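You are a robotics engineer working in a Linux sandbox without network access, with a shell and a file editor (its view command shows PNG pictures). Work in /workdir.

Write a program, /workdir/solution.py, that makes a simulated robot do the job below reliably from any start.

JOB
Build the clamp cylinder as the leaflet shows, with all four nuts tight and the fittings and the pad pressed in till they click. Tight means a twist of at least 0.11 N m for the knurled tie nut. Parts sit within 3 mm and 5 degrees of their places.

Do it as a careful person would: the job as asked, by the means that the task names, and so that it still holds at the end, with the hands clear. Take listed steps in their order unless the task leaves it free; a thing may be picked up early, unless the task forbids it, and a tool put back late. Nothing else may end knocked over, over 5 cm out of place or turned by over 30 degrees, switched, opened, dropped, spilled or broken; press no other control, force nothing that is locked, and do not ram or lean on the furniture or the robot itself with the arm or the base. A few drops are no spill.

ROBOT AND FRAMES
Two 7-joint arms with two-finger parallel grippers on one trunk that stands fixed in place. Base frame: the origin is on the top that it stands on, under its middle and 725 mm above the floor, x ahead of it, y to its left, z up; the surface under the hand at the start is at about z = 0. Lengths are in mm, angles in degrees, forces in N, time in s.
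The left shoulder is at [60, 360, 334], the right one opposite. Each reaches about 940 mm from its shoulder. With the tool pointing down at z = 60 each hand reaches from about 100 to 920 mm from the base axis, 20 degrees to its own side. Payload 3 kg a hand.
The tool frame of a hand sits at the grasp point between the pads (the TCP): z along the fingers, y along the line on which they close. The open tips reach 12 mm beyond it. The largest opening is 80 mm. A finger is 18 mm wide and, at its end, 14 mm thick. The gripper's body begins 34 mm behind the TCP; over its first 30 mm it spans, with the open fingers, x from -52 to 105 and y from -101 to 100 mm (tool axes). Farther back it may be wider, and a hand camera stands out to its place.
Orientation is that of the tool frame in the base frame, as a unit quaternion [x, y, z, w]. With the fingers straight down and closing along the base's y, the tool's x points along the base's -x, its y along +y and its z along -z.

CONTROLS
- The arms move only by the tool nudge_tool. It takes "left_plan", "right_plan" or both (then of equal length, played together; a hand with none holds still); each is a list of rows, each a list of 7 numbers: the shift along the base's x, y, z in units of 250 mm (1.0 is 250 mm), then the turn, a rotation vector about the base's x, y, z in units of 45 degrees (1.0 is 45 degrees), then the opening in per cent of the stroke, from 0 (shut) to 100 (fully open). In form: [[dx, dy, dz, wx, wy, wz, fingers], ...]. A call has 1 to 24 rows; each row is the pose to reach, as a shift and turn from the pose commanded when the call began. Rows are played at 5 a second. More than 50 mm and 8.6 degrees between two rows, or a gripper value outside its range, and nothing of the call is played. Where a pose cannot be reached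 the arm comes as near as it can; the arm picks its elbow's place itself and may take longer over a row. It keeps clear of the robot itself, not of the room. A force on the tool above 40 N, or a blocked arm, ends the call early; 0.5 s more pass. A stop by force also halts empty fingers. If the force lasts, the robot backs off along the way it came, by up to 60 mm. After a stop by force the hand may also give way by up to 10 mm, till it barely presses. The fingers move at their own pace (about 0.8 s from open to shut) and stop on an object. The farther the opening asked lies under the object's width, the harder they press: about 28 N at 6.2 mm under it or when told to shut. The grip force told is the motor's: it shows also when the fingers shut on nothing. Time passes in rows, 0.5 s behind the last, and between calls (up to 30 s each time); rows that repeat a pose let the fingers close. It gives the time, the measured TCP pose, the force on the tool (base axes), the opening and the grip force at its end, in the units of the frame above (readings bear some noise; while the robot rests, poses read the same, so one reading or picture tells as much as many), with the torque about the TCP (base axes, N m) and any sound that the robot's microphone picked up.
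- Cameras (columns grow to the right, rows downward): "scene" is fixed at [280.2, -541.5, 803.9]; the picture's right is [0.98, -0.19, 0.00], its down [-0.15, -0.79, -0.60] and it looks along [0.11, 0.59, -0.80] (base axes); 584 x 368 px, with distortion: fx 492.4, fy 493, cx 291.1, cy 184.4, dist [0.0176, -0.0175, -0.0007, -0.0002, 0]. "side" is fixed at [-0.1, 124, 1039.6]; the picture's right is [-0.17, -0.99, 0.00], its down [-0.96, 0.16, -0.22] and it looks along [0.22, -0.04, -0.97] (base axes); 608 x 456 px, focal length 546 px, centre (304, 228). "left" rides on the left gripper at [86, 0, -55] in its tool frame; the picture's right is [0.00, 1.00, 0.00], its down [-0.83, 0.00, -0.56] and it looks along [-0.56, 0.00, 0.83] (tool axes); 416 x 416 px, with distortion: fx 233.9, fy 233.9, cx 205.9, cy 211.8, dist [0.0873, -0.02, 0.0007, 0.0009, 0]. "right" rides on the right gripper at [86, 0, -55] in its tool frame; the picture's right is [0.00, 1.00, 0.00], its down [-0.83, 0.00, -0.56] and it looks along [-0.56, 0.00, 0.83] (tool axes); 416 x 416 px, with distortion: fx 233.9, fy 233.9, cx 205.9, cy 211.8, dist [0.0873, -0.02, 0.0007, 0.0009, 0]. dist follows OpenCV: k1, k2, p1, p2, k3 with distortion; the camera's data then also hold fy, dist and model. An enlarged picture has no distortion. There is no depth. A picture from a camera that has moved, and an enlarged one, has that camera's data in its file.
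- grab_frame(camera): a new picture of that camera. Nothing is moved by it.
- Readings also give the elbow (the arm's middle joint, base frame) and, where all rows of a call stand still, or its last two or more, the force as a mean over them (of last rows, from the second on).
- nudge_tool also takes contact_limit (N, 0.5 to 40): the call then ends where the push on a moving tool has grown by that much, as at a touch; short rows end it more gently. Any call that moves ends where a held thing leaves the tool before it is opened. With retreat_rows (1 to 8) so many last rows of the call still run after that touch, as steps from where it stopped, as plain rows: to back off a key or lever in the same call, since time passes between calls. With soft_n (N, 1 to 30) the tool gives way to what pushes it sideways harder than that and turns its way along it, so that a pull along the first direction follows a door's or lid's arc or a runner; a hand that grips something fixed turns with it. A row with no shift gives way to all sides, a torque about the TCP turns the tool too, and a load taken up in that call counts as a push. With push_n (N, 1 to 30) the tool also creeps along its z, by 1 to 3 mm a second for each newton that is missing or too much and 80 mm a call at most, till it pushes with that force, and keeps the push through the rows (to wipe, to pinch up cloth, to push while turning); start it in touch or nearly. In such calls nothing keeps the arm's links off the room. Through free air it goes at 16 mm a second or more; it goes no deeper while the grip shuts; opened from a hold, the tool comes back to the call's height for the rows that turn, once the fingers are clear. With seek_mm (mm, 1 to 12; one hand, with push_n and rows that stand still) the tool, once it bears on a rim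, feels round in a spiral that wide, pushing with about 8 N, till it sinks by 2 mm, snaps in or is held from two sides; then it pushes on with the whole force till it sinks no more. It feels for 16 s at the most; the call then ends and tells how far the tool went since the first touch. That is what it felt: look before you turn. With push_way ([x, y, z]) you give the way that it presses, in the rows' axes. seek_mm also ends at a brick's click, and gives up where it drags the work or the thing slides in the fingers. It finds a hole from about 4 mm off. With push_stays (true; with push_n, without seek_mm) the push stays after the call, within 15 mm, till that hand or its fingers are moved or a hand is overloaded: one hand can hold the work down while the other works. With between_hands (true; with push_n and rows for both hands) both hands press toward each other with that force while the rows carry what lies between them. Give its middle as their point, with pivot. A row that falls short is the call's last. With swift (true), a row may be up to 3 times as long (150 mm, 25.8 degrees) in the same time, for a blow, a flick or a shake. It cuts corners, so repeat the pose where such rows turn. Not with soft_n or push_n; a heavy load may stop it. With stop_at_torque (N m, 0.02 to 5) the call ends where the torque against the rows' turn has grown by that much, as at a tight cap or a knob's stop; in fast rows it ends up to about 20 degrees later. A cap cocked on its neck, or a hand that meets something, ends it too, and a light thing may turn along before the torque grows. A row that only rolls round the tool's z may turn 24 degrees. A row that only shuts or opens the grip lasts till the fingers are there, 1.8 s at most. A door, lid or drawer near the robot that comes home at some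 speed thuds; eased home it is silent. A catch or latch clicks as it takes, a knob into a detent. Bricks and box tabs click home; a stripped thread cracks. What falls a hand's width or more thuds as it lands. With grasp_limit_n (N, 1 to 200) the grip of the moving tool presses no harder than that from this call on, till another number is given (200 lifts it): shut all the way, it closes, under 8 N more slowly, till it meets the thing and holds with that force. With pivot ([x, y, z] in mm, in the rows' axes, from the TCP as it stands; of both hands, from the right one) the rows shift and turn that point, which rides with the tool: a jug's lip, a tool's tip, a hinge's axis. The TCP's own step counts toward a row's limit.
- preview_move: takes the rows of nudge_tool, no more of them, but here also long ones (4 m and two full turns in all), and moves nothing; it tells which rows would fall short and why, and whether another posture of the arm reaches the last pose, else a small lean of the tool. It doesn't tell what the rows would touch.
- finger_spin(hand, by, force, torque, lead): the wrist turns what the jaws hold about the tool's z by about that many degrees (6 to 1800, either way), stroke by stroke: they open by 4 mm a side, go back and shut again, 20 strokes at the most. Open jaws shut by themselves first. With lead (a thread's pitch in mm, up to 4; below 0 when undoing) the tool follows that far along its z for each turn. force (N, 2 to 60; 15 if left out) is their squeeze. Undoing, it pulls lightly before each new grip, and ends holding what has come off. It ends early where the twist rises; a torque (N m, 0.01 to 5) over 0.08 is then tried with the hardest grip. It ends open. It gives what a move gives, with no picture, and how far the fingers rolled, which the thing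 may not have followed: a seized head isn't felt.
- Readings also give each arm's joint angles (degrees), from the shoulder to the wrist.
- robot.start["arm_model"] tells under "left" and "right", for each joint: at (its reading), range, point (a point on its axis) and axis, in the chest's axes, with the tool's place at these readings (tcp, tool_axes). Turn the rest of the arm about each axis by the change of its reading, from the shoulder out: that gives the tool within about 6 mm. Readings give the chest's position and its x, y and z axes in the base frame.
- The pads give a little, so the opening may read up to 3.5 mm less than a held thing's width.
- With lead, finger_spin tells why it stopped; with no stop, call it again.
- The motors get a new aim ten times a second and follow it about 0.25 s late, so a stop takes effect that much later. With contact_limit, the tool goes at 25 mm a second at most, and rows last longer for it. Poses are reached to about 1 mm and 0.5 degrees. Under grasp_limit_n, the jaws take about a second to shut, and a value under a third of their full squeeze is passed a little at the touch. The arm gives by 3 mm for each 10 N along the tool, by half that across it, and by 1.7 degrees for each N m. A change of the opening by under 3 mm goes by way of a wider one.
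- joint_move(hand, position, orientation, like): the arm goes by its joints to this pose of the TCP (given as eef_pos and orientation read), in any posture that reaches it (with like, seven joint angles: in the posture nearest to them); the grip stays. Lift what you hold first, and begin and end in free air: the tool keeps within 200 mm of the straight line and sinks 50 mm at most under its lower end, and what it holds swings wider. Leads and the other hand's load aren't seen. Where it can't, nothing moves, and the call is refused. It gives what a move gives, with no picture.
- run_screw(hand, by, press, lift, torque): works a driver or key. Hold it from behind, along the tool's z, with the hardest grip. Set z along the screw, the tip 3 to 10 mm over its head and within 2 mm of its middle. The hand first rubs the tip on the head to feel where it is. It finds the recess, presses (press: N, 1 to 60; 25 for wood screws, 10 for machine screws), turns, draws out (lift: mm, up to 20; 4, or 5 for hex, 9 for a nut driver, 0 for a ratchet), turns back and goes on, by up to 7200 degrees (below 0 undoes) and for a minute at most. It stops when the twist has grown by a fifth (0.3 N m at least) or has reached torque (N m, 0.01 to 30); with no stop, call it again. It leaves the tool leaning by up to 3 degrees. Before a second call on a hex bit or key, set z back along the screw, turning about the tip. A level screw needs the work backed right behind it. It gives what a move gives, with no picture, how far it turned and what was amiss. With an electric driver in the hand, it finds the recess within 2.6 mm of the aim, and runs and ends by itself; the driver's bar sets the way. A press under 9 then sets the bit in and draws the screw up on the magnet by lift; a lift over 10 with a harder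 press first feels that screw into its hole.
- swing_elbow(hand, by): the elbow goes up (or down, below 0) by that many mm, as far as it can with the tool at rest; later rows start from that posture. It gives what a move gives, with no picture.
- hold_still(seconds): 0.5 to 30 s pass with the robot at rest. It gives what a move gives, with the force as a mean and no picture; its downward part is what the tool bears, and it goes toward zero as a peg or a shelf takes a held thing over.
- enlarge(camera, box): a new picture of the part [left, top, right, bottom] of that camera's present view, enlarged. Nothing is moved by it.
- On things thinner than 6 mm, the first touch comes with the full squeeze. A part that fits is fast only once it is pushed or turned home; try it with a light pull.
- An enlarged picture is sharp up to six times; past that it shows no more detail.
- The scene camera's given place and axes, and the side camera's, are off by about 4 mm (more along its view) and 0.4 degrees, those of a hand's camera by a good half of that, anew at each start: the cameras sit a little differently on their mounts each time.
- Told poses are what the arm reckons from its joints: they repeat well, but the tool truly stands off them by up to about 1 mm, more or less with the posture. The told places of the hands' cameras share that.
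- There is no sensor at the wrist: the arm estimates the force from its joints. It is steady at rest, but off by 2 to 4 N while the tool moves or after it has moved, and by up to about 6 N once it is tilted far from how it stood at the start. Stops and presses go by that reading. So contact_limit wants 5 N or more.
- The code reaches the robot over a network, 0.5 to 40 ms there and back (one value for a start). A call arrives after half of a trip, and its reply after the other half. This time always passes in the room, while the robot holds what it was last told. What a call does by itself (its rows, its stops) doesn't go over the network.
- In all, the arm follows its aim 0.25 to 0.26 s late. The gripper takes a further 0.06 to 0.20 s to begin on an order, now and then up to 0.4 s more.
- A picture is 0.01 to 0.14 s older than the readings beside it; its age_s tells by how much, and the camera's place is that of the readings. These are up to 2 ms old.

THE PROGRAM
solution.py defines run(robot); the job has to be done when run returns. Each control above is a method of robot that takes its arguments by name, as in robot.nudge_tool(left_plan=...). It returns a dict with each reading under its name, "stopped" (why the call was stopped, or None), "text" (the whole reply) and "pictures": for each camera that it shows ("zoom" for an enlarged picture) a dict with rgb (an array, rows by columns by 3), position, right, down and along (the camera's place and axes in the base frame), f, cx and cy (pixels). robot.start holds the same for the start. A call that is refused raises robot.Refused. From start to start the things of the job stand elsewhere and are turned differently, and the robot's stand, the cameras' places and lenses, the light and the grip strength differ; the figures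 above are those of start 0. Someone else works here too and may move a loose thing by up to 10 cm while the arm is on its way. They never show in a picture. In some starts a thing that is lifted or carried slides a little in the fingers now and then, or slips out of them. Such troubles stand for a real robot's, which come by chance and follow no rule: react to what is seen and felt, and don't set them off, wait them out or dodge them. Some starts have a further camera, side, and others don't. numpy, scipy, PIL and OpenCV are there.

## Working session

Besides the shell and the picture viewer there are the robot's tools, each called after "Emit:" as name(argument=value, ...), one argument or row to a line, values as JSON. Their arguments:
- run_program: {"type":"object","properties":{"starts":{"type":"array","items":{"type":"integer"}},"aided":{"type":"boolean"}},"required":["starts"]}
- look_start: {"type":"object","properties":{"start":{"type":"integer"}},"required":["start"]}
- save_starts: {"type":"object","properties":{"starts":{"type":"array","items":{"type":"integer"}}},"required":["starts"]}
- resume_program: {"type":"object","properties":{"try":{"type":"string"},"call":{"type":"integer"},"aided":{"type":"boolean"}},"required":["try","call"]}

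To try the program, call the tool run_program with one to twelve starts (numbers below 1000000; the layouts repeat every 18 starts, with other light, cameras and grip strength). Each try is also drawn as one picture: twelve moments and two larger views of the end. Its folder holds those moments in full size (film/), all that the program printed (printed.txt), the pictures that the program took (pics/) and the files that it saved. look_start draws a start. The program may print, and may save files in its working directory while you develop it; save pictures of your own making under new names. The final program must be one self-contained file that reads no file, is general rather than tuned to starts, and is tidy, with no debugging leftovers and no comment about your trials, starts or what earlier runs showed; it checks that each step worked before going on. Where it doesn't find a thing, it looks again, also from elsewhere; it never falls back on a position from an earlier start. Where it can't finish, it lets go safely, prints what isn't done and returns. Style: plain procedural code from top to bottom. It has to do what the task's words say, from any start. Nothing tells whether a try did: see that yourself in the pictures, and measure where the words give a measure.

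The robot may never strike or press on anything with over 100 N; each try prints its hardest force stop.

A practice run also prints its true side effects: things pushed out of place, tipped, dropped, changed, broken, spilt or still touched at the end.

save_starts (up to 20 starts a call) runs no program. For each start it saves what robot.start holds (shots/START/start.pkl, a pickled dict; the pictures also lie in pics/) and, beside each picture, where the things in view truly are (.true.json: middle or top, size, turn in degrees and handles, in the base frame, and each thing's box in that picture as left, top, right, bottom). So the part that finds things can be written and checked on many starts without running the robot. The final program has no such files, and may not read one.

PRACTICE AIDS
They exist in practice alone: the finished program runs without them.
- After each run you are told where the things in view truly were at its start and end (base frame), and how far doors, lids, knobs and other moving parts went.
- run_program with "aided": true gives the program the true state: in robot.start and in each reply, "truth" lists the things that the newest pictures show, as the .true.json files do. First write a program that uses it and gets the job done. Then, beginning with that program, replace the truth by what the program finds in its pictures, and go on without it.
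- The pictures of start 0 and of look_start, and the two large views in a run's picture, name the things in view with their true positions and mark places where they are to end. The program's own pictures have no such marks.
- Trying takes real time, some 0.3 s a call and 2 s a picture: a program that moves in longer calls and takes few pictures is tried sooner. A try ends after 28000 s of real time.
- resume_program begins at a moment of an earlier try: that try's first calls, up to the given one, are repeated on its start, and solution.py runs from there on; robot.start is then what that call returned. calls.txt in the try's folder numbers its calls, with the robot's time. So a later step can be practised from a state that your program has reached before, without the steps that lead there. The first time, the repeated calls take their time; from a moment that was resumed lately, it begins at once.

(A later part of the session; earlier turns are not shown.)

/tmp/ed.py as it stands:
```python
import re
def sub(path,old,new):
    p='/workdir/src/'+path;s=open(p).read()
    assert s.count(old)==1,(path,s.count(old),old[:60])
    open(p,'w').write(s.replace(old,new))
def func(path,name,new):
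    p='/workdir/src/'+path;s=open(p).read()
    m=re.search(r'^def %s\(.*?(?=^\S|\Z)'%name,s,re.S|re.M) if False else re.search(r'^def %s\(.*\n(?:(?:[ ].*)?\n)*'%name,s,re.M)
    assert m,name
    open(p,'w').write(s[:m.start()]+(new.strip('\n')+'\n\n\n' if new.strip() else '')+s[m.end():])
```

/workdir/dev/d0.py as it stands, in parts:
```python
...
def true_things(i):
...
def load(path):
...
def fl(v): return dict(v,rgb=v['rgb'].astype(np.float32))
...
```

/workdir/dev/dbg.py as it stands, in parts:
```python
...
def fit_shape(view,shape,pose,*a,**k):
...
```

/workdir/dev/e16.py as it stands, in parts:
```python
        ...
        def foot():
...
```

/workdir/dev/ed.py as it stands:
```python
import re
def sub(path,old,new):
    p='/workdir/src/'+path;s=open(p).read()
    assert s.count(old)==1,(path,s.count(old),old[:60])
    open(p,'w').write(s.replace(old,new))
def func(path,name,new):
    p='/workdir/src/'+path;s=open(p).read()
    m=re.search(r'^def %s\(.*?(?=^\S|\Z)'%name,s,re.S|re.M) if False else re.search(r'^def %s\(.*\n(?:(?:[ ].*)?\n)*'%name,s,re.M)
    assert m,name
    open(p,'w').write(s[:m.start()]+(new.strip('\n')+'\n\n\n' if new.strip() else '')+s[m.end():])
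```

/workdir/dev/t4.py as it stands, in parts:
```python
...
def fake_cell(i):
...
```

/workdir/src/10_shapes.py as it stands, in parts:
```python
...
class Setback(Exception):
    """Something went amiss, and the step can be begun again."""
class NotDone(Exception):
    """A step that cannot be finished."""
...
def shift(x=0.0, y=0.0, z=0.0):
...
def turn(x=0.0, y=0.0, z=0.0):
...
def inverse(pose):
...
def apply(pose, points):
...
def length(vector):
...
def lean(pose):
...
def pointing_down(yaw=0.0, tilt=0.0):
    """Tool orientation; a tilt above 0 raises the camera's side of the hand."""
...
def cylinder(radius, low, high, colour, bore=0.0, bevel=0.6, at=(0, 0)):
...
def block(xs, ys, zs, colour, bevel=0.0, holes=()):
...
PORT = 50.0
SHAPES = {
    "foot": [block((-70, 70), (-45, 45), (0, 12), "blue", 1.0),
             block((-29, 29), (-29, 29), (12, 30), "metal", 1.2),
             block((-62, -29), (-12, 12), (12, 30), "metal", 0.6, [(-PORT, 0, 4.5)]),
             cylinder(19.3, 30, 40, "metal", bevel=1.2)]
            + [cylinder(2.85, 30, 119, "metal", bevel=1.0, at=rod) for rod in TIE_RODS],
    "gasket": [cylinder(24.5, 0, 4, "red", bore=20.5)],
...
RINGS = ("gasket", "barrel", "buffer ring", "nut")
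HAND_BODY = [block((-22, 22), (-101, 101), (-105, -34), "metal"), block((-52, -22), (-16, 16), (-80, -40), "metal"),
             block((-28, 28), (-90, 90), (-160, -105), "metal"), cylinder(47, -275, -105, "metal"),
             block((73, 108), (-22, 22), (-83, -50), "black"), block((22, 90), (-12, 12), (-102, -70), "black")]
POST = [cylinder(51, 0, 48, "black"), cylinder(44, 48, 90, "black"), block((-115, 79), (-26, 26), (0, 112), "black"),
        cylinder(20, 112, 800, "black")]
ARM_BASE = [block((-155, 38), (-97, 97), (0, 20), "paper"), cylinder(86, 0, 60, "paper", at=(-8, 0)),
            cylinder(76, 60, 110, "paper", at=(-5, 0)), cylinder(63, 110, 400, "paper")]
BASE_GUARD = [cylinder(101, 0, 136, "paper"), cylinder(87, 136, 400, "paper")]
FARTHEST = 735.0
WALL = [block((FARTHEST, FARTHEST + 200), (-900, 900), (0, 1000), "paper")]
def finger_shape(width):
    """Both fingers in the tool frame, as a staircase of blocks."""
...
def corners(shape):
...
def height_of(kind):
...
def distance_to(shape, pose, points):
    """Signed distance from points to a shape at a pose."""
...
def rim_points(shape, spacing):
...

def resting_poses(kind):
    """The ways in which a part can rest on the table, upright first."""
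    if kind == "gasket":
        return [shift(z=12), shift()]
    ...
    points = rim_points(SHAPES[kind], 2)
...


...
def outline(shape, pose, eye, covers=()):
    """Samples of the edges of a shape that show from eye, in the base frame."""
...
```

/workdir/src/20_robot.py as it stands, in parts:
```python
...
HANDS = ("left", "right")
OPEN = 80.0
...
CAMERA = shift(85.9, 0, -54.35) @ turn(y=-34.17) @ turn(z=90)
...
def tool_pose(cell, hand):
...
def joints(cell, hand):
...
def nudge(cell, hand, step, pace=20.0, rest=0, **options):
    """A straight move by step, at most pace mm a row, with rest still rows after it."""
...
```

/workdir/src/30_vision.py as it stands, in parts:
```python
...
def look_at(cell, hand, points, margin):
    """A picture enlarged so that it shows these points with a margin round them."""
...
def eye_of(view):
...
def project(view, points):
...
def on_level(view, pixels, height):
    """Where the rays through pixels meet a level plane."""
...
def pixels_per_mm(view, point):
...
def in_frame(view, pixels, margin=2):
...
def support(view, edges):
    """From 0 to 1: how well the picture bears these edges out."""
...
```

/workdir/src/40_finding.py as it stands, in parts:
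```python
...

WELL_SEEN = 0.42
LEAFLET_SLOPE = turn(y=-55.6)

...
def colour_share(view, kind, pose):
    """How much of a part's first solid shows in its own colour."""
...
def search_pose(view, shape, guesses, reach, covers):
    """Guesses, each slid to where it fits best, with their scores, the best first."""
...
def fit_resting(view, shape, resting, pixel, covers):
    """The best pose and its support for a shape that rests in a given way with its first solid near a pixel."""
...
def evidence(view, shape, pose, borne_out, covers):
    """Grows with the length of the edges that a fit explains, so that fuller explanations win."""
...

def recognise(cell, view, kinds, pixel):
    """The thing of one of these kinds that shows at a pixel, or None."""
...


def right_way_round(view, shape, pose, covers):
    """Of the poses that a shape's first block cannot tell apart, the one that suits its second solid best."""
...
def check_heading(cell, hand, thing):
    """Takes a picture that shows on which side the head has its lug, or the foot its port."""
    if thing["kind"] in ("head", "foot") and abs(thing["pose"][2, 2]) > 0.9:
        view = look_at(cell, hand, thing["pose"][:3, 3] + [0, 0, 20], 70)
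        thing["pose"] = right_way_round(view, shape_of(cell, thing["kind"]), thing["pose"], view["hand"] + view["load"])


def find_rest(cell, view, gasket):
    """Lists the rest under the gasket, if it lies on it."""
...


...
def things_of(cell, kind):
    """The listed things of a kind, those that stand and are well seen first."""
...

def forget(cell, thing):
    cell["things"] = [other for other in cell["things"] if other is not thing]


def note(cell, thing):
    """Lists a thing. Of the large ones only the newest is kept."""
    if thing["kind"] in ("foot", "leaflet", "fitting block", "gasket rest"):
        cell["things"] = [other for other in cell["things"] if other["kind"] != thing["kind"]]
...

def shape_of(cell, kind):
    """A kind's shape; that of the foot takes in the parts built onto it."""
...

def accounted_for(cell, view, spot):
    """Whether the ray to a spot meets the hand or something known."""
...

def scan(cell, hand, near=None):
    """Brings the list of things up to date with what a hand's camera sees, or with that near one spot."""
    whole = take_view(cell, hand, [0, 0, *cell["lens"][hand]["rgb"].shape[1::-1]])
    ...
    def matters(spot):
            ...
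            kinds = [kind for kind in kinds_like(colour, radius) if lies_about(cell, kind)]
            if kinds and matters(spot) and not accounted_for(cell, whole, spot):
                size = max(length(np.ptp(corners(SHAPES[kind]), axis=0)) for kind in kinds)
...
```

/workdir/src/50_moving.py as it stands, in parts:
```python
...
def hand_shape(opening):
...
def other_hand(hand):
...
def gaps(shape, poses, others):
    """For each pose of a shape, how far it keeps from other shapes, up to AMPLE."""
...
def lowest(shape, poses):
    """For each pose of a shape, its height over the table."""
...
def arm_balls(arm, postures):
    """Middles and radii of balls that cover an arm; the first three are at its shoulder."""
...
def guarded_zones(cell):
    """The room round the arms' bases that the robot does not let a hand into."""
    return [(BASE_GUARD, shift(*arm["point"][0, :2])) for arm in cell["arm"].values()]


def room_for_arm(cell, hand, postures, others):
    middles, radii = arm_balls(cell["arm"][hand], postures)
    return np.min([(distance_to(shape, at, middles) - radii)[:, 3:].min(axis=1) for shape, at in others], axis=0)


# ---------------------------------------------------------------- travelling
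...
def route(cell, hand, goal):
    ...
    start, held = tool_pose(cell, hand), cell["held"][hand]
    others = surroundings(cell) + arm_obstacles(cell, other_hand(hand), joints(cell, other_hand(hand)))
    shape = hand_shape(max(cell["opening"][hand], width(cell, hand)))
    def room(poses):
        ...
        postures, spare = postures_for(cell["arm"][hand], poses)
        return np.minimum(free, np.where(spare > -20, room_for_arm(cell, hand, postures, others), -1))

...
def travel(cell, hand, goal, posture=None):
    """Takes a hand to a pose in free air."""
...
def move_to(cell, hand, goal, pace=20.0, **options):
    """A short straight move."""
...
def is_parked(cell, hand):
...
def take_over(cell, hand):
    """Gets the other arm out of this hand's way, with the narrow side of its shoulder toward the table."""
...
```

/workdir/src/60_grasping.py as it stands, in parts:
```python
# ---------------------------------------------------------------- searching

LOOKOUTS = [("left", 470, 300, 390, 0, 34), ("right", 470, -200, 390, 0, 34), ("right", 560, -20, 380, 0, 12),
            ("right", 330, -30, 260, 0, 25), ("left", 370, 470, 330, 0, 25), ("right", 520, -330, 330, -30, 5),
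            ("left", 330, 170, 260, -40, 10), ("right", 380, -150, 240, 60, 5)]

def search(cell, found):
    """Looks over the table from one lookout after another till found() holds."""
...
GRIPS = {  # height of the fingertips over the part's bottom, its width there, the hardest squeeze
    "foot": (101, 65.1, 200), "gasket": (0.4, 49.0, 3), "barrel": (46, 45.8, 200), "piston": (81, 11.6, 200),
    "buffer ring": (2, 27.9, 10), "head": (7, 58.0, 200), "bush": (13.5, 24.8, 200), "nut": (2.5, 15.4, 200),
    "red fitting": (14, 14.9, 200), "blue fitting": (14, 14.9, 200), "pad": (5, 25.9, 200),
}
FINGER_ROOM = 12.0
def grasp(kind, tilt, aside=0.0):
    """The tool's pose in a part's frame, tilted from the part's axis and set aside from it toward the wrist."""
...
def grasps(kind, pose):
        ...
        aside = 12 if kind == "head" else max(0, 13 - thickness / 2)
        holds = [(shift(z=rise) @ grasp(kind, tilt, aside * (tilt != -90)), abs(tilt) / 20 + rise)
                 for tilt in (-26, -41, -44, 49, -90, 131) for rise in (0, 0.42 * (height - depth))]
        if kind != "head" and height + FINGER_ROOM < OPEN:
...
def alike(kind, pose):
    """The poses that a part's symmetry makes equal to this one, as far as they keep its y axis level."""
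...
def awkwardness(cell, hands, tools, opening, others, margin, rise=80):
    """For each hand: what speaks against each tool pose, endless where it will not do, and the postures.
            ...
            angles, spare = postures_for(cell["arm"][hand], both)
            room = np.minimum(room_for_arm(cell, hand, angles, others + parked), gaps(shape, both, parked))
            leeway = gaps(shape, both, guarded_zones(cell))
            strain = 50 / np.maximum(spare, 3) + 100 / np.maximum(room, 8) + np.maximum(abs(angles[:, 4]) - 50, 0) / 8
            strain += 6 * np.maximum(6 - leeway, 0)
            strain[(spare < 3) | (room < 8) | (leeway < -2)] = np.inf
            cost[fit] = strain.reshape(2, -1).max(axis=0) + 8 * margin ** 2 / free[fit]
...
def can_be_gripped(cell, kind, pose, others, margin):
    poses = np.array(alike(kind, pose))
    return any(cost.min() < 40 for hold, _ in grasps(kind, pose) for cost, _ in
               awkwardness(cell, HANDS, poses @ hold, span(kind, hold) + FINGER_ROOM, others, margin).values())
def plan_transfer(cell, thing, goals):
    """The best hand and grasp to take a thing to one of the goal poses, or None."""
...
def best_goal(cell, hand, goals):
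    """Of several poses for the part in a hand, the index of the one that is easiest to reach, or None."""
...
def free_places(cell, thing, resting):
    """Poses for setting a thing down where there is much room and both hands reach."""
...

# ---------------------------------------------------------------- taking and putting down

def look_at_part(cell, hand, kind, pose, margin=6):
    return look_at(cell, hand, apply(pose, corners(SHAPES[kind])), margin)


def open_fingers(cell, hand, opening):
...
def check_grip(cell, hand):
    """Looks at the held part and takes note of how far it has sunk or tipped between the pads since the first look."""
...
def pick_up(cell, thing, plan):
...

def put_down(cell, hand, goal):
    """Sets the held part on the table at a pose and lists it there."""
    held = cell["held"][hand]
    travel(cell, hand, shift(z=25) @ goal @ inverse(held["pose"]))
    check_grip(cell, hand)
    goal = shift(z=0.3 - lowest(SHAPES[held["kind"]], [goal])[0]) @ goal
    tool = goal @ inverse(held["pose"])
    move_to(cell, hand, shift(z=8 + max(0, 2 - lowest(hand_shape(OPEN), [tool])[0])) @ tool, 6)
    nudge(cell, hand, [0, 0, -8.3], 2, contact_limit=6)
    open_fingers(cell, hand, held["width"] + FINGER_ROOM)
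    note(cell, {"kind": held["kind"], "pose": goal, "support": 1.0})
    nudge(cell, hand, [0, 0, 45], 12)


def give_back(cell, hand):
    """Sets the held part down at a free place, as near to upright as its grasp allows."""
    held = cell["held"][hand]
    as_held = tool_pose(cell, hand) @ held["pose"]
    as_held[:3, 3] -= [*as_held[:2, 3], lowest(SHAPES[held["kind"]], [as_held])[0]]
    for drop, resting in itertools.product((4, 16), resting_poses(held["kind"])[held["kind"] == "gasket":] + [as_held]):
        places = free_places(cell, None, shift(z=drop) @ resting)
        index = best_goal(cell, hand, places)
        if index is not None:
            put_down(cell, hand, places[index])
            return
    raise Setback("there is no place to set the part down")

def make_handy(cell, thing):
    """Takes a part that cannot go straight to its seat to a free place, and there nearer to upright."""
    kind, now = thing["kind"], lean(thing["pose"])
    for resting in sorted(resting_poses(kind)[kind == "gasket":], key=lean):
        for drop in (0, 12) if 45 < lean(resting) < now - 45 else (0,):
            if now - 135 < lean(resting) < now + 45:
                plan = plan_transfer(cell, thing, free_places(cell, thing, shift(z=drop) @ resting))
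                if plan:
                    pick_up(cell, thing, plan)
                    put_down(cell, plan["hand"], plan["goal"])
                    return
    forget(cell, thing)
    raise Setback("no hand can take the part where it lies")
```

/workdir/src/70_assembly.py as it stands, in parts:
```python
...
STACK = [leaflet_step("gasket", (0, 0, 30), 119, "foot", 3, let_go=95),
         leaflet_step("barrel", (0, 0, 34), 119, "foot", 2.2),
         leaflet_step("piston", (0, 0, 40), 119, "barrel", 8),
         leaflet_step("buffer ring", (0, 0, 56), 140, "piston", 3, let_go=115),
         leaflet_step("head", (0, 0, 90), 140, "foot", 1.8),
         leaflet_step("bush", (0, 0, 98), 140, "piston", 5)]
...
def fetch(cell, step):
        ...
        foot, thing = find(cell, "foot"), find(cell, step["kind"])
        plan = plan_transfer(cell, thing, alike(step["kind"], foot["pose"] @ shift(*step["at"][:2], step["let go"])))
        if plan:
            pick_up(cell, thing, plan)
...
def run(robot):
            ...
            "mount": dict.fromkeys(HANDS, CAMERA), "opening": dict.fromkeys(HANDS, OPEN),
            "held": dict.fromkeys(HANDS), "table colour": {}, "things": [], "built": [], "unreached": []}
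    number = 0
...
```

```bash
cd /workdir && cat > /tmp/e.py <<'E'
exec(open('/workdir/dev/ed.py').read())
sub('10_shapes.py','''             block((-29, 29), (-29, 29), (12, 30), "metal", 1.2),
             block((-62, -29), (-12, 12), (12, 30), "metal", 0.6, [(-PORT, 0, 4.5)]),
''','''             block((-62, -29), (-12, 12), (12, 30), "metal", 0.6, [(-PORT, 0, 4.5)]),
             block((-29, 29), (-29, 29), (12, 30), "metal", 1.2),
''')
sub('40_finding.py','+ [0, 0, 20], 70)','+ [0, 0, 20], 80)')
E
python3 /tmp/e.py; cat > /tmp/a.py <<'E'
exec(open('/workdir/dev/d0.py').read())
for i in (27,22,32,23):
    L=load('runs/028_start%d/log.pkl'%i)
    for v in [v for v in L if 'check_heading' in v['by']][:6]:
        c=on_level(v,np.array([207.,207]),20)
        k,P,t=min([x for x in true_things(i) if x[0] in('foot','head')],key=lambda x:length(x[1][:2,3]-c[:2]))
        if length(P[:2,3]-c[:2])>60 or k!='foot': continue
        v=fl(v);S=SHAPES[k];P,s=fit_shape(v,S,P,4,covers=v['hand'])
        if s>.4: print([round(support(v,outline(S[1:2],P@turn(z=a),eye_of(v),[(S,P@turn(z=a))]+v['hand'])),2) for a in (0,180)],end=' ')
print()
cell={'built':STACK[:4]};S=shape_of(cell,'foot')
for tilt in (0,12,24,33,42,-12,-21):
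  o=[]
  for flip in (0,180):
    hold=turn(z=flip)@grasp('head',tilt)
    for h,dy in ((50,0),(8,0),(50,70)):
        P=shift(0,dy,140+h);T=P@hold;eye=(T@CAMERA)[:3,3]
        a=outline(S,shift(),eye,[(finger_shape(58)+HAND_BODY[:1],T),(SHAPES['head'],P)]);b=outline(S,shift(),eye);o.append(round(len(a)/len(b),2))
  print(tilt,o)
L=load('runs/028_start22/log.pkl');tiles=[]
for v in [v for v in L if 80<v['t']<210 and in_frame(v,project(v,np.array([237,221,0.])),100) and pixels_per_mm(v,np.array([237,221,0.]))>2.5][:4]:
    im=v['rgb'].copy();v=fl(v);px=project(v,np.array([235,220,2.]))
    print(v['n'],v['side'],v['by'][-3:],[(lambda p,s:(round(s,2),round(evidence(v,SHAPES['gasket'],p,s,[]))))(*fit_resting(v,SHAPES['gasket'],shift(z=z),px,[])) for z in(-6,-3,0,3,6,12)])
E
python3 /tmp/a.py
```

```text
[0.92, 0.1] [0.71, 0.12] [0.71, 0.12] [0.93, 0.1] [0.82, 0.08] [0.86, 0.13] [0.79, 0.03] [0.91, 0.11] [0.79, 0.07] [0.76, 0.27] 
0 [1.0, 0.9, 1.0, 0.5, 0.44, 1.0]
12 [0.94, 0.78, 0.98, 0.41, 0.23, 0.97]
24 [0.79, 0.57, 0.88, 0.35, 0.13, 0.87]
33 [0.56, 0.34, 0.8, 0.34, 0.08, 0.79]
42 [0.35, 0.16, 0.63, 0.35, 0.06, 0.63]
-12 [1.0, 0.94, 1.0, 0.82, 0.57, 1.0]
-21 [1.0, 0.99, 1.0, 0.99, 0.74, 1.0]
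42 left ['search', 'scan', 'look_at'] [(0.78, 54), (0.8, 54), (0.83, 56), (0.84, 59), (0.84, 60), (0.82, 57)]
43 left ['search', 'scan', 'look_at'] [(0.78, 53), (0.8, 55), (0.82, 59), (0.83, 59), (0.83, 60), (0.8, 52)]
50 right ['close_in', 'look_at_part', 'look_at'] [(0.58, 30), (0.57, 28), (0.55, 25), (0.46, 17), (0.48, 18), (0.39, 9)]
51 right ['close_in', 'look_at_part', 'look_at'] [(0.39, 9), (0.43, 13), (0.45, 15), (0.43, 13), (0.37, 7), (0.29, -1)]
```

```bash
cd /workdir && cat > /tmp/e.py <<'E'
exec(open('/workdir/dev/ed.py').read())
func('10_shapes.py','resting_poses','''
def on_table(kind, slant):
    """A part's pose when it is slanted from upright and just touches the table. The head keeps its lug up."""
    pose = turn(y=-slant if kind == "head" else slant)
    return shift(z=0.3 * (slant > 0) - (slant > 0) * apply(pose, rim_points(SHAPES[kind], 2))[:, 2].min()) @ pose


def resting_poses(kind):
    """The ways in which a part can rest on the table, upright first."""
    slants = {"foot": [], "fitting block": [], "gasket": [], "piston": [99.1], "bush": [74, 90, 180]}
    return [on_table(kind, slant) for slant in [0] + slants.get(kind, [90] if kind in RINGS else [90, 180])]
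''')

# ---- finding
sub('40_finding.py','WELL_SEEN = 0.42\n','WELL_SEEN, CLEARLY_SEEN = 0.42, 0.56\nSTANDS = ("foot", "fitting block", "gasket rest")\n')
func('40_finding.py','recognise','''
def levels_under(cell, view, pixel):
    """The heights of the known surfaces on which a part that shows at a pixel may lie."""
    tops = [(solid["middle"][2] + solid["half"][2], solid, thing["pose"]) for thing in cell["things"]
            if thing["kind"] in STANDS for solid in shape_of(cell, thing["kind"]) if not solid["round"]]
    levels = set()
    for top, solid, pose in sorted(tops, key=lambda entry: -entry[0]):
        beyond = (abs(apply(inverse(pose), on_level(view, pixel, top + 7)) - solid["middle"]) - solid["half"])[:2].max()
        if beyond < 4:
            levels.add(top)
        if beyond < -4:
            return levels
    return levels | {0}


def recognise(cell, view, kinds, pixel, levels):
    """The thing of one of these kinds that shows at a pixel, or None."""
    covers, fits = view["hand"] + view["load"], []
    for on_side in (False, True):
        for kind, level in itertools.product(kinds, levels):
            shape = shape_of(cell, kind)
            for resting in resting_poses(kind):
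                if (abs(resting[2, 2]) < 0.9) == on_side:
                    pose, borne_out = fit_resting(view, shape, shift(z=level) @ resting, pixel, covers)
                    if borne_out > WELL_SEEN + 0.05 * on_side and colour_share(view, kind, pose) > 0.2:
                        thing = {"kind": kind, "pose": pose, "support": borne_out}
                        fits.append((evidence(view, shape, pose, borne_out, covers), thing))
        if any(thing["support"] > 0.6 for _, thing in fits):
            break
    return max(fits, key=lambda fit: fit[0])[1] if fits else None
''')
func('40_finding.py','find_rest','''
def find_rest(cell, view, pixel):
    """Lists the gasket's rest if the gasket that shows at a pixel lies on it, and tells whether it does."""
    shape, spot = SHAPES["gasket rest"], shift(*on_level(view, pixel, height_of("gasket rest") + 2)[:2])
    covers = view["hand"] + [(SHAPES["gasket"], shift(z=height_of("gasket rest")) @ spot)]
    pose = search_pose(view, shape, [spot @ turn(z=angle) for angle in range(0, 90, 3)], 8, covers)[0][0]
    pose, borne_out = fit_shape(view, shape, pose, 2, covers=covers)
    if borne_out > 0.8 * WELL_SEEN:
        note(cell, {"kind": "gasket rest", "pose": right_way_round(view, shape, pose, covers), "support": borne_out})
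    return borne_out > 0.8 * WELL_SEEN
''')
func('40_finding.py','forget','''
def forget(cell, thing):
    cell["things"] = [other for other in cell["things"] if other is not thing]
    cell["last seen"][thing["kind"]] = thing["pose"][:3, 3]
''')
sub('40_finding.py','''in ("foot", "leaflet", "fitting block", "gasket rest"):''','''in ("leaflet", *STANDS):''')
func('40_finding.py','surroundings','''
def surroundings(cell, *left_out):
    """Pairs of shape and pose for all that stands on or by the table, the robot's post first."""
    bases = [(ARM_BASE, shift(*arm["point"][0, :2])) for arm in cell["arm"].values()]
    things = [thing for thing in cell["things"] if all(thing is not other for other in left_out)]
    return [(POST, shift()), (WALL, shift())] + bases + [(shape_of(cell, thing["kind"]), thing["pose"]) for thing in things]
''')
func('40_finding.py','accounted_for','''
def accounted_for(cell, view, spot, colour, on_stands):
    """Whether the ray to a patch meets the hand or something known. With on_stands, these count by their colour only."""
    stands = [thing for thing in cell["things"] if on_stands and thing["kind"] in STANDS]
    known = [([solid for solid in shape_of(cell, thing["kind"]) if solid["colour"] == colour], thing["pose"])
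             for thing in stands] + view["hand"] + view["load"] + surroundings(cell, *stands)
    ray = spot + np.linspace(-0.03, 0.9, 200)[:, None] * (eye_of(view) - spot)
    return any(distance_to([dict(solid, bore=0) for solid in shape], pose, ray).min() < 4 for shape, pose in known)
''')
sub('40_finding.py','''def scan(cell, hand, near=None):
    """Brings the list of things up to date with what a hand's camera sees, or with that near one spot."""''','''def examine(cell, hand, spot, kinds):
    """Takes a closer look at a patch and lists what it finds there."""
    size = max(length(np.ptp(corners(SHAPES[kind]), axis=0)) for kind in kinds)
    view = look_at(cell, hand, spot, 12 + 0.6 * size)
    pixel = project(view, spot)
    on_rest = "gasket" in kinds and find_rest(cell, view, pixel)
    thing = recognise(cell, view, kinds, pixel, [height_of("gasket rest")] if on_rest else levels_under(cell, view, pixel))
    if thing:
        check_heading(cell, hand, thing)
        note(cell, thing)


def scan(cell, hand, near=None, wanted=None):
    """Brings the list of things up to date with what a hand's camera sees, or with that near one spot.

    A wanted kind is looked for on top of other things too.
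    """''')
s=open('/workdir/src/40_finding.py').read()
i=s.index("            if kinds and matters(spot) and not accounted_for")
s=s[:i]+'''            if kinds and matters(spot):
                if not accounted_for(cell, whole, spot, colour, False):
                    examine(cell, hand, spot, kinds)
                elif wanted in kinds and not accounted_for(cell, whole, spot, colour, True):
                    examine(cell, hand, spot, [wanted])


'''
open('/workdir/src/40_finding.py','w').write(s)

# ---- moving
func('50_moving.py','room_for_arm','''
def room_for_arm(cell, hand, postures, others):
    middles, radii = arm_balls(cell["arm"][hand], postures)
    return np.min([(distance_to(shape, at, middles) - radii)[:, 3:].min(axis=1) for shape, at in others], axis=0)
''')
sub('50_moving.py','room_for_arm(cell, hand, postures, others), -1))','room_for_arm(cell, hand, postures, others[1:]), -1))')
s=open('/workdir/src/50_moving.py').read()
i=s.index("# ---------------------------------------------------------------- searching")
search=s[i:];open('/workdir/src/50_moving.py','w').write(s[:i])
search=search[:search.index("def search(")]+'''def look_over(cell, spot):
    """Takes the better placed hand to where its camera looks down on a spot, and returns that hand."""
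    tools = [shift(*spot[:2], 190) @ pointing_down(yaw, 30) @ shift(-35) for yaw in range(0, 360, 15)]
    choices = []
    for hand, (cost, postures) in awkwardness(cell, HANDS, tools, OPEN, surroundings(cell), 10, 0).items():
        cost += abs(postures - joints(cell, hand)).max(axis=1) / 20 + 10 * is_parked(cell, hand)
        choices.append((cost.min(), hand, cost.argmin()))
    cost, hand, index = min(choices)
    if np.isinf(cost):
        raise Setback("no hand can look there")
    take_over(cell, hand)
    travel(cell, hand, tools[index])
    return hand


def go_to_lookout(cell, lookout):
    hand, x, y, z, yaw, tilt = lookout
    if length(tool_pose(cell, other_hand(hand))[:2, 3] - [x, y]) < 450 or cell["built"]:
        take_over(cell, hand)
    travel(cell, hand, shift(x, y, z) @ pointing_down(yaw, tilt))
    return hand


def search(cell, found, wanted=None):
    """Looks where the wanted kind was last seen, over the whole table and all round the foot, till found() holds."""
    stations = [(look_over, cell["last seen"][wanted])] if wanted in cell["last seen"] else []
    stations += [(go_to_lookout, lookout) for lookout in LOOKOUTS]
    stations += [(look_over, spot) for foot in things_of(cell, "foot")
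                 for spot in apply(foot["pose"], [(0, 90, 0), (120, 0, 0), (0, -90, 0), (-120, 0, 0)])]
    for go, station in stations:
        if found():
            return True
        try:
            scan(cell, go(cell, station), wanted=wanted)
        except Setback:
            continue
    return found()


def find(cell, kind):
    """The best seen thing of a kind. If none is listed, it is searched for till one is seen clearly."""
    if not things_of(cell, kind):
        search(cell, lambda: any(thing["support"] > CLEARLY_SEEN for thing in things_of(cell, kind)), kind)
    if not things_of(cell, kind):
        raise NotDone(f"the {kind} is nowhere to be seen")
    return things_of(cell, kind)[0]


'''
s=open('/workdir/src/60_grasping.py').read()
i=s.index("# ---------------------------------------------------------------- taking and putting down")
open('/workdir/src/60_grasping.py','w').write(s[:i]);open('/workdir/src/62_searching.py','w').write(search);open('/workdir/src/65_taking.py','w').write(s[i:])

# ---- grasping
sub('60_grasping.py','''            room = np.minimum(room_for_arm(cell, hand, angles, others + parked), gaps(shape, both, parked))
            leeway = gaps(shape, both, guarded_zones(cell))
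''','''            room = np.minimum(room_for_arm(cell, hand, angles, others[1:] + parked), gaps(shape, both, parked))
            leeway, from_post = gaps(shape, both, guarded_zones(cell)), room_for_arm(cell, hand, angles, others[:1])
''')
sub('60_grasping.py','''strain += 6 * np.maximum(6 - leeway, 0)
            strain[(spare < 3) | (room < 8) | (leeway < -2)] = np.inf''','''strain += 4 * np.maximum(12 - leeway, 0) + 0.4 * np.maximum(35 - from_post, 0)
            strain[(spare < 3) | (room < 8) | (leeway < -2) | (from_post < -25)] = np.inf''')
sub('50_moving.py','''    """The room round the arms' bases that the robot does not let a hand into."""
    return [(BASE_GUARD, shift(*arm["point"][0, :2])) for arm in cell["arm"].values()]''','''    """The room round its post and its arms' bases that the robot does not let a hand into."""
    return [(POST_GUARD, shift())] + [(BASE_GUARD, shift(*arm["point"][0, :2])) for arm in cell["arm"].values()]''')
sub('10_shapes.py','FARTHEST = 735.0','POST_GUARD = [cylinder(50, 0, 800, "black")]\nFARTHEST = 735.0')
sub('60_grasping.py','''        holds = [(shift(z=rise) @ grasp(kind, tilt, aside * (tilt != -90)), abs(tilt) / 20 + rise)
                 for tilt in (-26, -41, -44, 49, -90, 131) for rise in (0, 0.42 * (height - depth))]''','''        rises = {"piston": (-50, -35), "barrel": (-16, 0)}.get(kind, (0, 0.42 * (height - depth)))
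        holds = [(shift(z=rise) @ grasp(kind, tilt, aside * (tilt != -90)), abs(tilt) / 20 + extra)
                 for tilt in (-26, -41, -44, -51, -90, 131) for rise, extra in zip(rises, (0, 6))]''')
sub('60_grasping.py','any(cost.min() < 40 for','any(cost.min() < 55 for')

# ---- taking
sub('65_taking.py','''            forget(cell, thing)
            raise Setback("the part is no longer where it was seen")''','''            forget(cell, thing)
            scan(cell, hand, pose[:3, 3], kind)
            raise Setback("the part is no longer where it was seen")''')
func('65_taking.py','put_down','''
def put_down(cell, hand, goal):
    """Sets the held part on the table at a pose."""
    held = cell["held"][hand]
    travel(cell, hand, shift(z=25) @ goal @ inverse(held["pose"]))
    check_grip(cell, hand)
    tool = shift(z=0.3 - lowest(SHAPES[held["kind"]], [goal])[0]) @ goal @ inverse(held["pose"])
    move_to(cell, hand, shift(z=8 + max(0, 2 - lowest(hand_shape(OPEN), [tool])[0])) @ tool, 6)
    nudge(cell, hand, [0, 0, -8.3], 2, contact_limit=6)
    open_fingers(cell, hand, held["width"] + FINGER_ROOM)
    nudge(cell, hand, [0, 0, 60], 12)
    cell["last seen"][held["kind"]] = goal[:3, 3]
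    scan(cell, hand, goal[:3, 3])
''')
func('65_taking.py','give_back','''
def give_back(cell, hand):
    """Sets the held part down at a free place, as near to upright as its grasp allows."""
    for drop, slant in itertools.product((4, 16), SLANTS + (180,)):
        places = free_places(cell, None, shift(z=drop) @ on_table(cell["held"][hand]["kind"], slant))
        index = best_goal(cell, hand, places)
        if index is not None:
            put_down(cell, hand, places[index])
            return
    raise Setback("there is no place to set the part down")
''')
func('65_taking.py','make_handy','''
def make_handy(cell, thing):
    """Takes a part that cannot go straight to its seat to a free place, if possible a quarter turn nearer to upright."""
    now = lean(thing["pose"])
    for slant in [slant for slant in SLANTS if now - 135 < slant < now - 45] + [90 * round(now / 90)]:
        plan = plan_transfer(cell, thing, free_places(cell, thing, on_table(thing["kind"], slant)))
        if plan:
            pick_up(cell, thing, plan)
            put_down(cell, plan["hand"], plan["goal"])
            return
    forget(cell, thing)
    raise Setback("no hand can take the part where it lies")
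''')
sub('65_taking.py','''putting down

''','''putting down

SLANTS = (0, 6, 12, 90, 101)  # from these a part settles upright or on its side when it is let go


''')
sub('70_assembly.py','''        plan = plan_transfer(cell, thing, alike(step["kind"], foot["pose"] @ shift(*step["at"][:2], step["let go"])))
''','''        seats = alike(step["kind"], foot["pose"] @ shift(*step["at"][:2], step["let go"]))
        plan = lean(thing["pose"]) < 45 and plan_transfer(cell, thing, seats)
''')
sub('70_assembly.py','''"things": [], "built": [], "unreached": []}''','''"things": [], "last seen": {}, "built": [],
            "unreached": []}''')
E
python3 /tmp/e.py; sed -i 's/"unreached": *\[\]/"unreached":[],"last seen":{}/' dev/t4.py dev/res.py
cat > dev/t7.py <<'E'
exec(open('/workdir/dev/t4.py').read().split("if __name__")[0])
cell=fake_cell(13)
for kind in GRIPS:
    for R in resting_poses(kind)[1:]:
        thing={'kind':kind,'pose':shift(330,-300)@turn(z=40)@R,'support':1};now=lean(R);o=[]
        for slant in [s for s in SLANTS if now-135<s<now-45]+[90*round(now/90)]:
            p=plan_transfer(cell,thing,free_places(cell,thing,on_table(kind,slant)))
            o.append((slant,p and '%s c%.0f hold%.0f z%.0f x%.0f'%(p['hand'][0],p['cost'],180-lean(p['hold']),p['hold'][2,3],p['hold'][0,3])))
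        print(kind,round(now),o)
E
python3 dev/t7.py
```

```text
Traceback (most recent call last):
  File "/tmp/e.py", line 119, in <module>
    i=s.index("# ---------------------------------------------------------------- searching")
ValueError: substring not found
Traceback (most recent call last):
  File "/workdir/dev/t7.py", line 6, in <module>
    for slant in [s for s in SLANTS if now-135<s<now-45]+[90*round(now/90)]:
                             ^^^^^^
NameError: name 'SLANTS' is not defined. Did you mean: 'STANDS'?
```

```bash
cd /workdir && ls -la . src dev && wc -l src/*.py && sed -n 110,400p /tmp/e.py
```

```text
.:
total 144
drwxr-xr-x  8 agent agent  4096 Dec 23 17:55 .
drwxr-xr-x 22 root  root   4096 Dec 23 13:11 ..
drwxr-xr-x  2 agent agent  4096 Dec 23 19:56 dev
-rwxr-xr-x  1 agent agent   274 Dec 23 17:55 ev.sh
-rw-r--r--  1 agent agent  1156 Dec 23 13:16 lay.py
-rw-r--r--  1 agent agent  1608 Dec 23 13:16 laydraw.py
-rwxr-xr-x  1 agent agent   353 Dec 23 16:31 lg.sh
-rwxr-xr-x  1 agent agent   198 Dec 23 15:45 mk.sh
-rw-r--r--  1 agent agent   530 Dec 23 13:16 mont.py
drwxr-xr-x  2 agent agent  4096 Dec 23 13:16 pics
drwxr-xr-x 49 agent agent  4096 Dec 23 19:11 runs
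drwxr-xr-x 20 agent agent  4096 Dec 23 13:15 shots
-rw-r--r--  1 agent agent 87116 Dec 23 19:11 solution.py
drwxr-xr-x  2 agent agent  4096 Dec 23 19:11 src
drwxr-xr-x  3 agent agent  4096 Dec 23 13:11 start0

dev:
total 204
drwxr-xr-x 2 agent agent  4096 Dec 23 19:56 .
drwxr-xr-x 8 agent agent  4096 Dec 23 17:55 ..
-rw-r--r-- 1 agent agent   960 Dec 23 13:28 P.pkl
-rw-r--r-- 1 agent agent  4121 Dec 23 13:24 base0.py
-rw-r--r-- 1 agent agent 21899 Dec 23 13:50 core.py
-rw-r--r-- 1 agent agent  1510 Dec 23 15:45 d0.py
-rw-r--r-- 1 agent agent  4468 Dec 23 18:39 dbg.py
-rw-r--r-- 1 agent agent  1532 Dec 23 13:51 e10.py
-rw-r--r-- 1 agent agent   762 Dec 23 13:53 e11.py
-rw-r--r-- 1 agent agent  1588 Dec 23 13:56 e12.py
-rw-r--r-- 1 agent agent  1261 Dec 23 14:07 e13.py
-rw-r--r-- 1 agent agent  1603 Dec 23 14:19 e15.py
-rw-r--r-- 1 agent agent  2212 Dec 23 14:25 e16.py
-rw-r--r-- 1 agent agent  1176 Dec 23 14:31 e17.py
-rw-r--r-- 1 agent agent   602 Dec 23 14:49 e18.py
-rw-r--r-- 1 agent agent  1799 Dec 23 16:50 e20.py
-rw-r--r-- 1 agent agent  1586 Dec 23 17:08 e22.py
-rw-r--r-- 1 agent agent  1808 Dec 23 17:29 e24.py
-rw-r--r-- 1 agent agent  1373 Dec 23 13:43 e8.py
-rw-r--r-- 1 agent agent  1009 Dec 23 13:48 e9.py
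-rw-r--r-- 1 agent agent   492 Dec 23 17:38 ed.py
-rw-r--r-- 1 agent agent  5290 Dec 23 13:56 exp.py
-rw-r--r-- 1 agent agent  1430 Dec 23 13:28 m1.py
-rw-r--r-- 1 agent agent  2985 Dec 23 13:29 m2.py
-rw-r--r-- 1 agent agent  1470 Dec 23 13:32 m3.py
-rw-r--r-- 1 agent agent  1106 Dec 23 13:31 m4.py
-rw-r--r-- 1 agent agent   780 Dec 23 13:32 m5.py
-rw-r--r-- 1 agent agent  3386 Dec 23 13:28 meas.py
-rw-r--r-- 1 agent agent  1453 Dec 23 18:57 p1.py
-rw-r--r-- 1 agent agent   869 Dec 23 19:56 res.py
-rw-r--r-- 1 agent agent  4532 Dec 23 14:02 state.pkl
-rw-r--r-- 1 agent agent  4498 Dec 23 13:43 state007.pkl
-rw-r--r-- 1 agent agent  4532 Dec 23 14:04 state012.pkl
-rw-r--r-- 1 agent agent  1078 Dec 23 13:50 t1.py
-rw-r--r-- 1 agent agent  1905 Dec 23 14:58 t2.py
-rw-r--r-- 1 agent agent  1471 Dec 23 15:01 t3.py
-rw-r--r-- 1 agent agent  3965 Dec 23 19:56 t4.py
-rw-r--r-- 1 agent agent  1240 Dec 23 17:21 t5.py
-rw-r--r-- 1 agent agent  1297 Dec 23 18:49 t6.py
-rw-r--r-- 1 agent agent   575 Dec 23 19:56 t7.py

src:
total 104
drwxr-xr-x 2 agent agent  4096 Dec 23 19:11 .
drwxr-xr-x 8 agent agent  4096 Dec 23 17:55 ..
-rw-r--r-- 1 agent agent 10392 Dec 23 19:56 10_shapes.py
-rw-r--r-- 1 agent agent  2081 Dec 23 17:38 20_robot.py
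-rw-r--r-- 1 agent agent  2779 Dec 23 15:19 25_arm.py
-rw-r--r-- 1 agent agent  9903 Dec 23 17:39 30_vision.py
-rw-r--r-- 1 agent agent 14228 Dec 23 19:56 40_finding.py
-rw-r--r-- 1 agent agent  9128 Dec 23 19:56 50_moving.py
-rw-r--r-- 1 agent agent 15992 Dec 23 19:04 60_grasping.py
-rw-r--r-- 1 agent agent 19926 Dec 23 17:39 70_assembly.py
  247 src/10_shapes.py
   63 src/20_robot.py
   49 src/25_arm.py
  209 src/30_vision.py
  271 src/40_finding.py
  208 src/50_moving.py
  305 src/60_grasping.py
  422 src/70_assembly.py
 1774 total

# ---- moving
func('50_moving.py','room_for_arm','''
def room_for_arm(cell, hand, postures, others):
    middles, radii = arm_balls(cell["arm"][hand], postures)
    return np.min([(distance_to(shape, at, middles) - radii)[:, 3:].min(axis=1) for shape, at in others], axis=0)
''')
sub('50_moving.py','room_for_arm(cell, hand, postures, others), -1))','room_for_arm(cell, hand, postures, others[1:]), -1))')
s=open('/workdir/src/50_moving.py').read()
i=s.index("# ---------------------------------------------------------------- searching")
search=s[i:];open('/workdir/src/50_moving.py','w').write(s[:i])
search=search[:search.index("def search(")]+'''def look_over(cell, spot):
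    """Takes the better placed hand to where its camera looks down on a spot, and returns that hand."""
    tools = [shift(*spot[:2], 190) @ pointing_down(yaw, 30) @ shift(-35) for yaw in range(0, 360, 15)]
    choices = []
    for hand, (cost, postures) in awkwardness(cell, HANDS, tools, OPEN, surroundings(cell), 10, 0).items():
        cost += abs(postures - joints(cell, hand)).max(axis=1) / 20 + 10 * is_parked(cell, hand)
        choices.append((cost.min(), hand, cost.argmin()))
    cost, hand, index = min(choices)
    if np.isinf(cost):
        raise Setback("no hand can look there")
    take_over(cell, hand)
    travel(cell, hand, tools[index])
    return hand


def go_to_lookout(cell, lookout):
    hand, x, y, z, yaw, tilt = lookout
    if length(tool_pose(cell, other_hand(hand))[:2, 3] - [x, y]) < 450 or cell["built"]:
        take_over(cell, hand)
    travel(cell, hand, shift(x, y, z) @ pointing_down(yaw, tilt))
    return hand


def search(cell, found, wanted=None):
    """Looks where the wanted kind was last seen, over the whole table and all round the foot, till found() holds."""
    stations = [(look_over, cell["last seen"][wanted])] if wanted in cell["last seen"] else []
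    stations += [(go_to_lookout, lookout) for lookout in LOOKOUTS]
    stations += [(look_over, spot) for foot in things_of(cell, "foot")
                 for spot in apply(foot["pose"], [(0, 90, 0), (120, 0, 0), (0, -90, 0), (-120, 0, 0)])]
    for go, station in stations:
        if found():
            return True
        try:
            scan(cell, go(cell, station), wanted=wanted)
        except Setback:
            continue
    return found()


def find(cell, kind):
    """The best seen thing of a kind. If none is listed, it is searched for till one is seen clearly."""
    if not things_of(cell, kind):
        search(cell, lambda: any(thing["support"] > CLEARLY_SEEN for thing in things_of(cell, kind)), kind)
    if not things_of(cell, kind):
        raise NotDone(f"the {kind} is nowhere to be seen")
    return things_of(cell, kind)[0]


'''
s=open('/workdir/src/60_grasping.py').read()
i=s.index("# ---------------------------------------------------------------- taking and putting down")
open('/workdir/src/60_grasping.py','w').write(s[:i]);open('/workdir/src/62_searching.py','w').write(search);open('/workdir/src/65_taking.py','w').write(s[i:])

# ---- grasping
sub('60_grasping.py','''            room = np.minimum(room_for_arm(cell, hand, angles, others + parked), gaps(shape, both, parked))
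            leeway = gaps(shape, both, guarded_zones(cell))
''','''            room = np.minimum(room_for_arm(cell, hand, angles, others[1:] + parked), gaps(shape, both, parked))
            leeway, from_post = gaps(shape, both, guarded_zones(cell)), room_for_arm(cell, hand, angles, others[:1])
''')
sub('60_grasping.py','''strain += 6 * np.maximum(6 - leeway, 0)
            strain[(spare < 3) | (room < 8) | (leeway < -2)] = np.inf''','''strain += 4 * np.maximum(12 - leeway, 0) + 0.4 * np.maximum(35 - from_post, 0)
            strain[(spare < 3) | (room < 8) | (leeway < -2) | (from_post < -25)] = np.inf''')
sub('50_moving.py','''    """The room round the arms' bases that the robot does not let a hand into."""
    return [(BASE_GUARD, shift(*arm["point"][0, :2])) for arm in cell["arm"].values()]''','''    """The room round its post and its arms' bases that the robot does not let a hand into."""
    return [(POST_GUARD, shift())] + [(BASE_GUARD, shift(*arm["point"][0, :2])) for arm in cell["arm"].values()]''')
sub('10_shapes.py','FARTHEST = 735.0','POST_GUARD = [cylinder(50, 0, 800, "black")]\nFARTHEST = 735.0')
sub('60_grasping.py','''        holds = [(shift(z=rise) @ grasp(kind, tilt, aside * (tilt != -90)), abs(tilt) / 20 + rise)
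                 for tilt in (-26, -41, -44, 49, -90, 131) for rise in (0, 0.42 * (height - depth))]''','''        rises = {"piston": (-50, -35), "barrel": (-16, 0)}.get(kind, (0, 0.42 * (height - depth)))
        holds = [(shift(z=rise) @ grasp(kind, tilt, aside * (tilt != -90)), abs(tilt) / 20 + extra)
                 for tilt in (-26, -41, -44, -51, -90, 131) for rise, extra in zip(rises, (0, 6))]''')
sub('60_grasping.py','any(cost.min() < 40 for','any(cost.min() < 55 for')

# ---- taking
sub('65_taking.py','''            forget(cell, thing)
            raise Setback("the part is no longer where it was seen")''','''            forget(cell, thing)
            scan(cell, hand, pose[:3, 3], kind)
            raise Setback("the part is no longer where it was seen")''')
func('65_taking.py','put_down','''
def put_down(cell, hand, goal):
    """Sets the held part on the table at a pose."""
    held = cell["held"][hand]
    travel(cell, hand, shift(z=25) @ goal @ inverse(held["pose"]))
    check_grip(cell, hand)
    tool = shift(z=0.3 - lowest(SHAPES[held["kind"]], [goal])[0]) @ goal @ inverse(held["pose"])
    move_to(cell, hand, shift(z=8 + max(0, 2 - lowest(hand_shape(OPEN), [tool])[0])) @ tool, 6)
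    nudge(cell, hand, [0, 0, -8.3], 2, contact_limit=6)
    open_fingers(cell, hand, held["width"] + FINGER_ROOM)
    nudge(cell, hand, [0, 0, 60], 12)
    cell["last seen"][held["kind"]] = goal[:3, 3]
    scan(cell, hand, goal[:3, 3])
''')
func('65_taking.py','give_back','''
def give_back(cell, hand):
    """Sets the held part down at a free place, as near to upright as its grasp allows."""
    for drop, slant in itertools.product((4, 16), SLANTS + (180,)):
        places = free_places(cell, None, shift(z=drop) @ on_table(cell["held"][hand]["kind"], slant))
        index = best_goal(cell, hand, places)
        if index is not None:
            put_down(cell, hand, places[index])
            return
    raise Setback("there is no place to set the part down")
''')
func('65_taking.py','make_handy','''
def make_handy(cell, thing):
    """Takes a part that cannot go straight to its seat to a free place, if possible a quarter turn nearer to upright."""
    now = lean(thing["pose"])
    for slant in [slant for slant in SLANTS if now - 135 < slant < now - 45] + [90 * round(now / 90)]:
        plan = plan_transfer(cell, thing, free_places(cell, thing, on_table(thing["kind"], slant)))
        if plan:
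            pick_up(cell, thing, plan)
            put_down(cell, plan["hand"], plan["goal"])
            return
    forget(cell, thing)
    raise Setback("no hand can take the part where it lies")
''')
sub('65_taking.py','''putting down

''','''putting down

SLANTS = (0, 6, 12, 90, 101)  # from these a part settles upright or on its side when it is let go


''')
sub('70_assembly.py','''        plan = plan_transfer(cell, thing, alike(step["kind"], foot["pose"] @ shift(*step["at"][:2], step["let go"])))
''','''        seats = alike(step["kind"], foot["pose"] @ shift(*step["at"][:2], step["let go"]))
        plan = lean(thing["pose"]) < 45 and plan_transfer(cell, thing, seats)
''')
sub('70_assembly.py','''"things": [], "built": [], "unreached": []}''','''"things": [], "last seen": {}, "built": [],
            "unreached": []}''')
```

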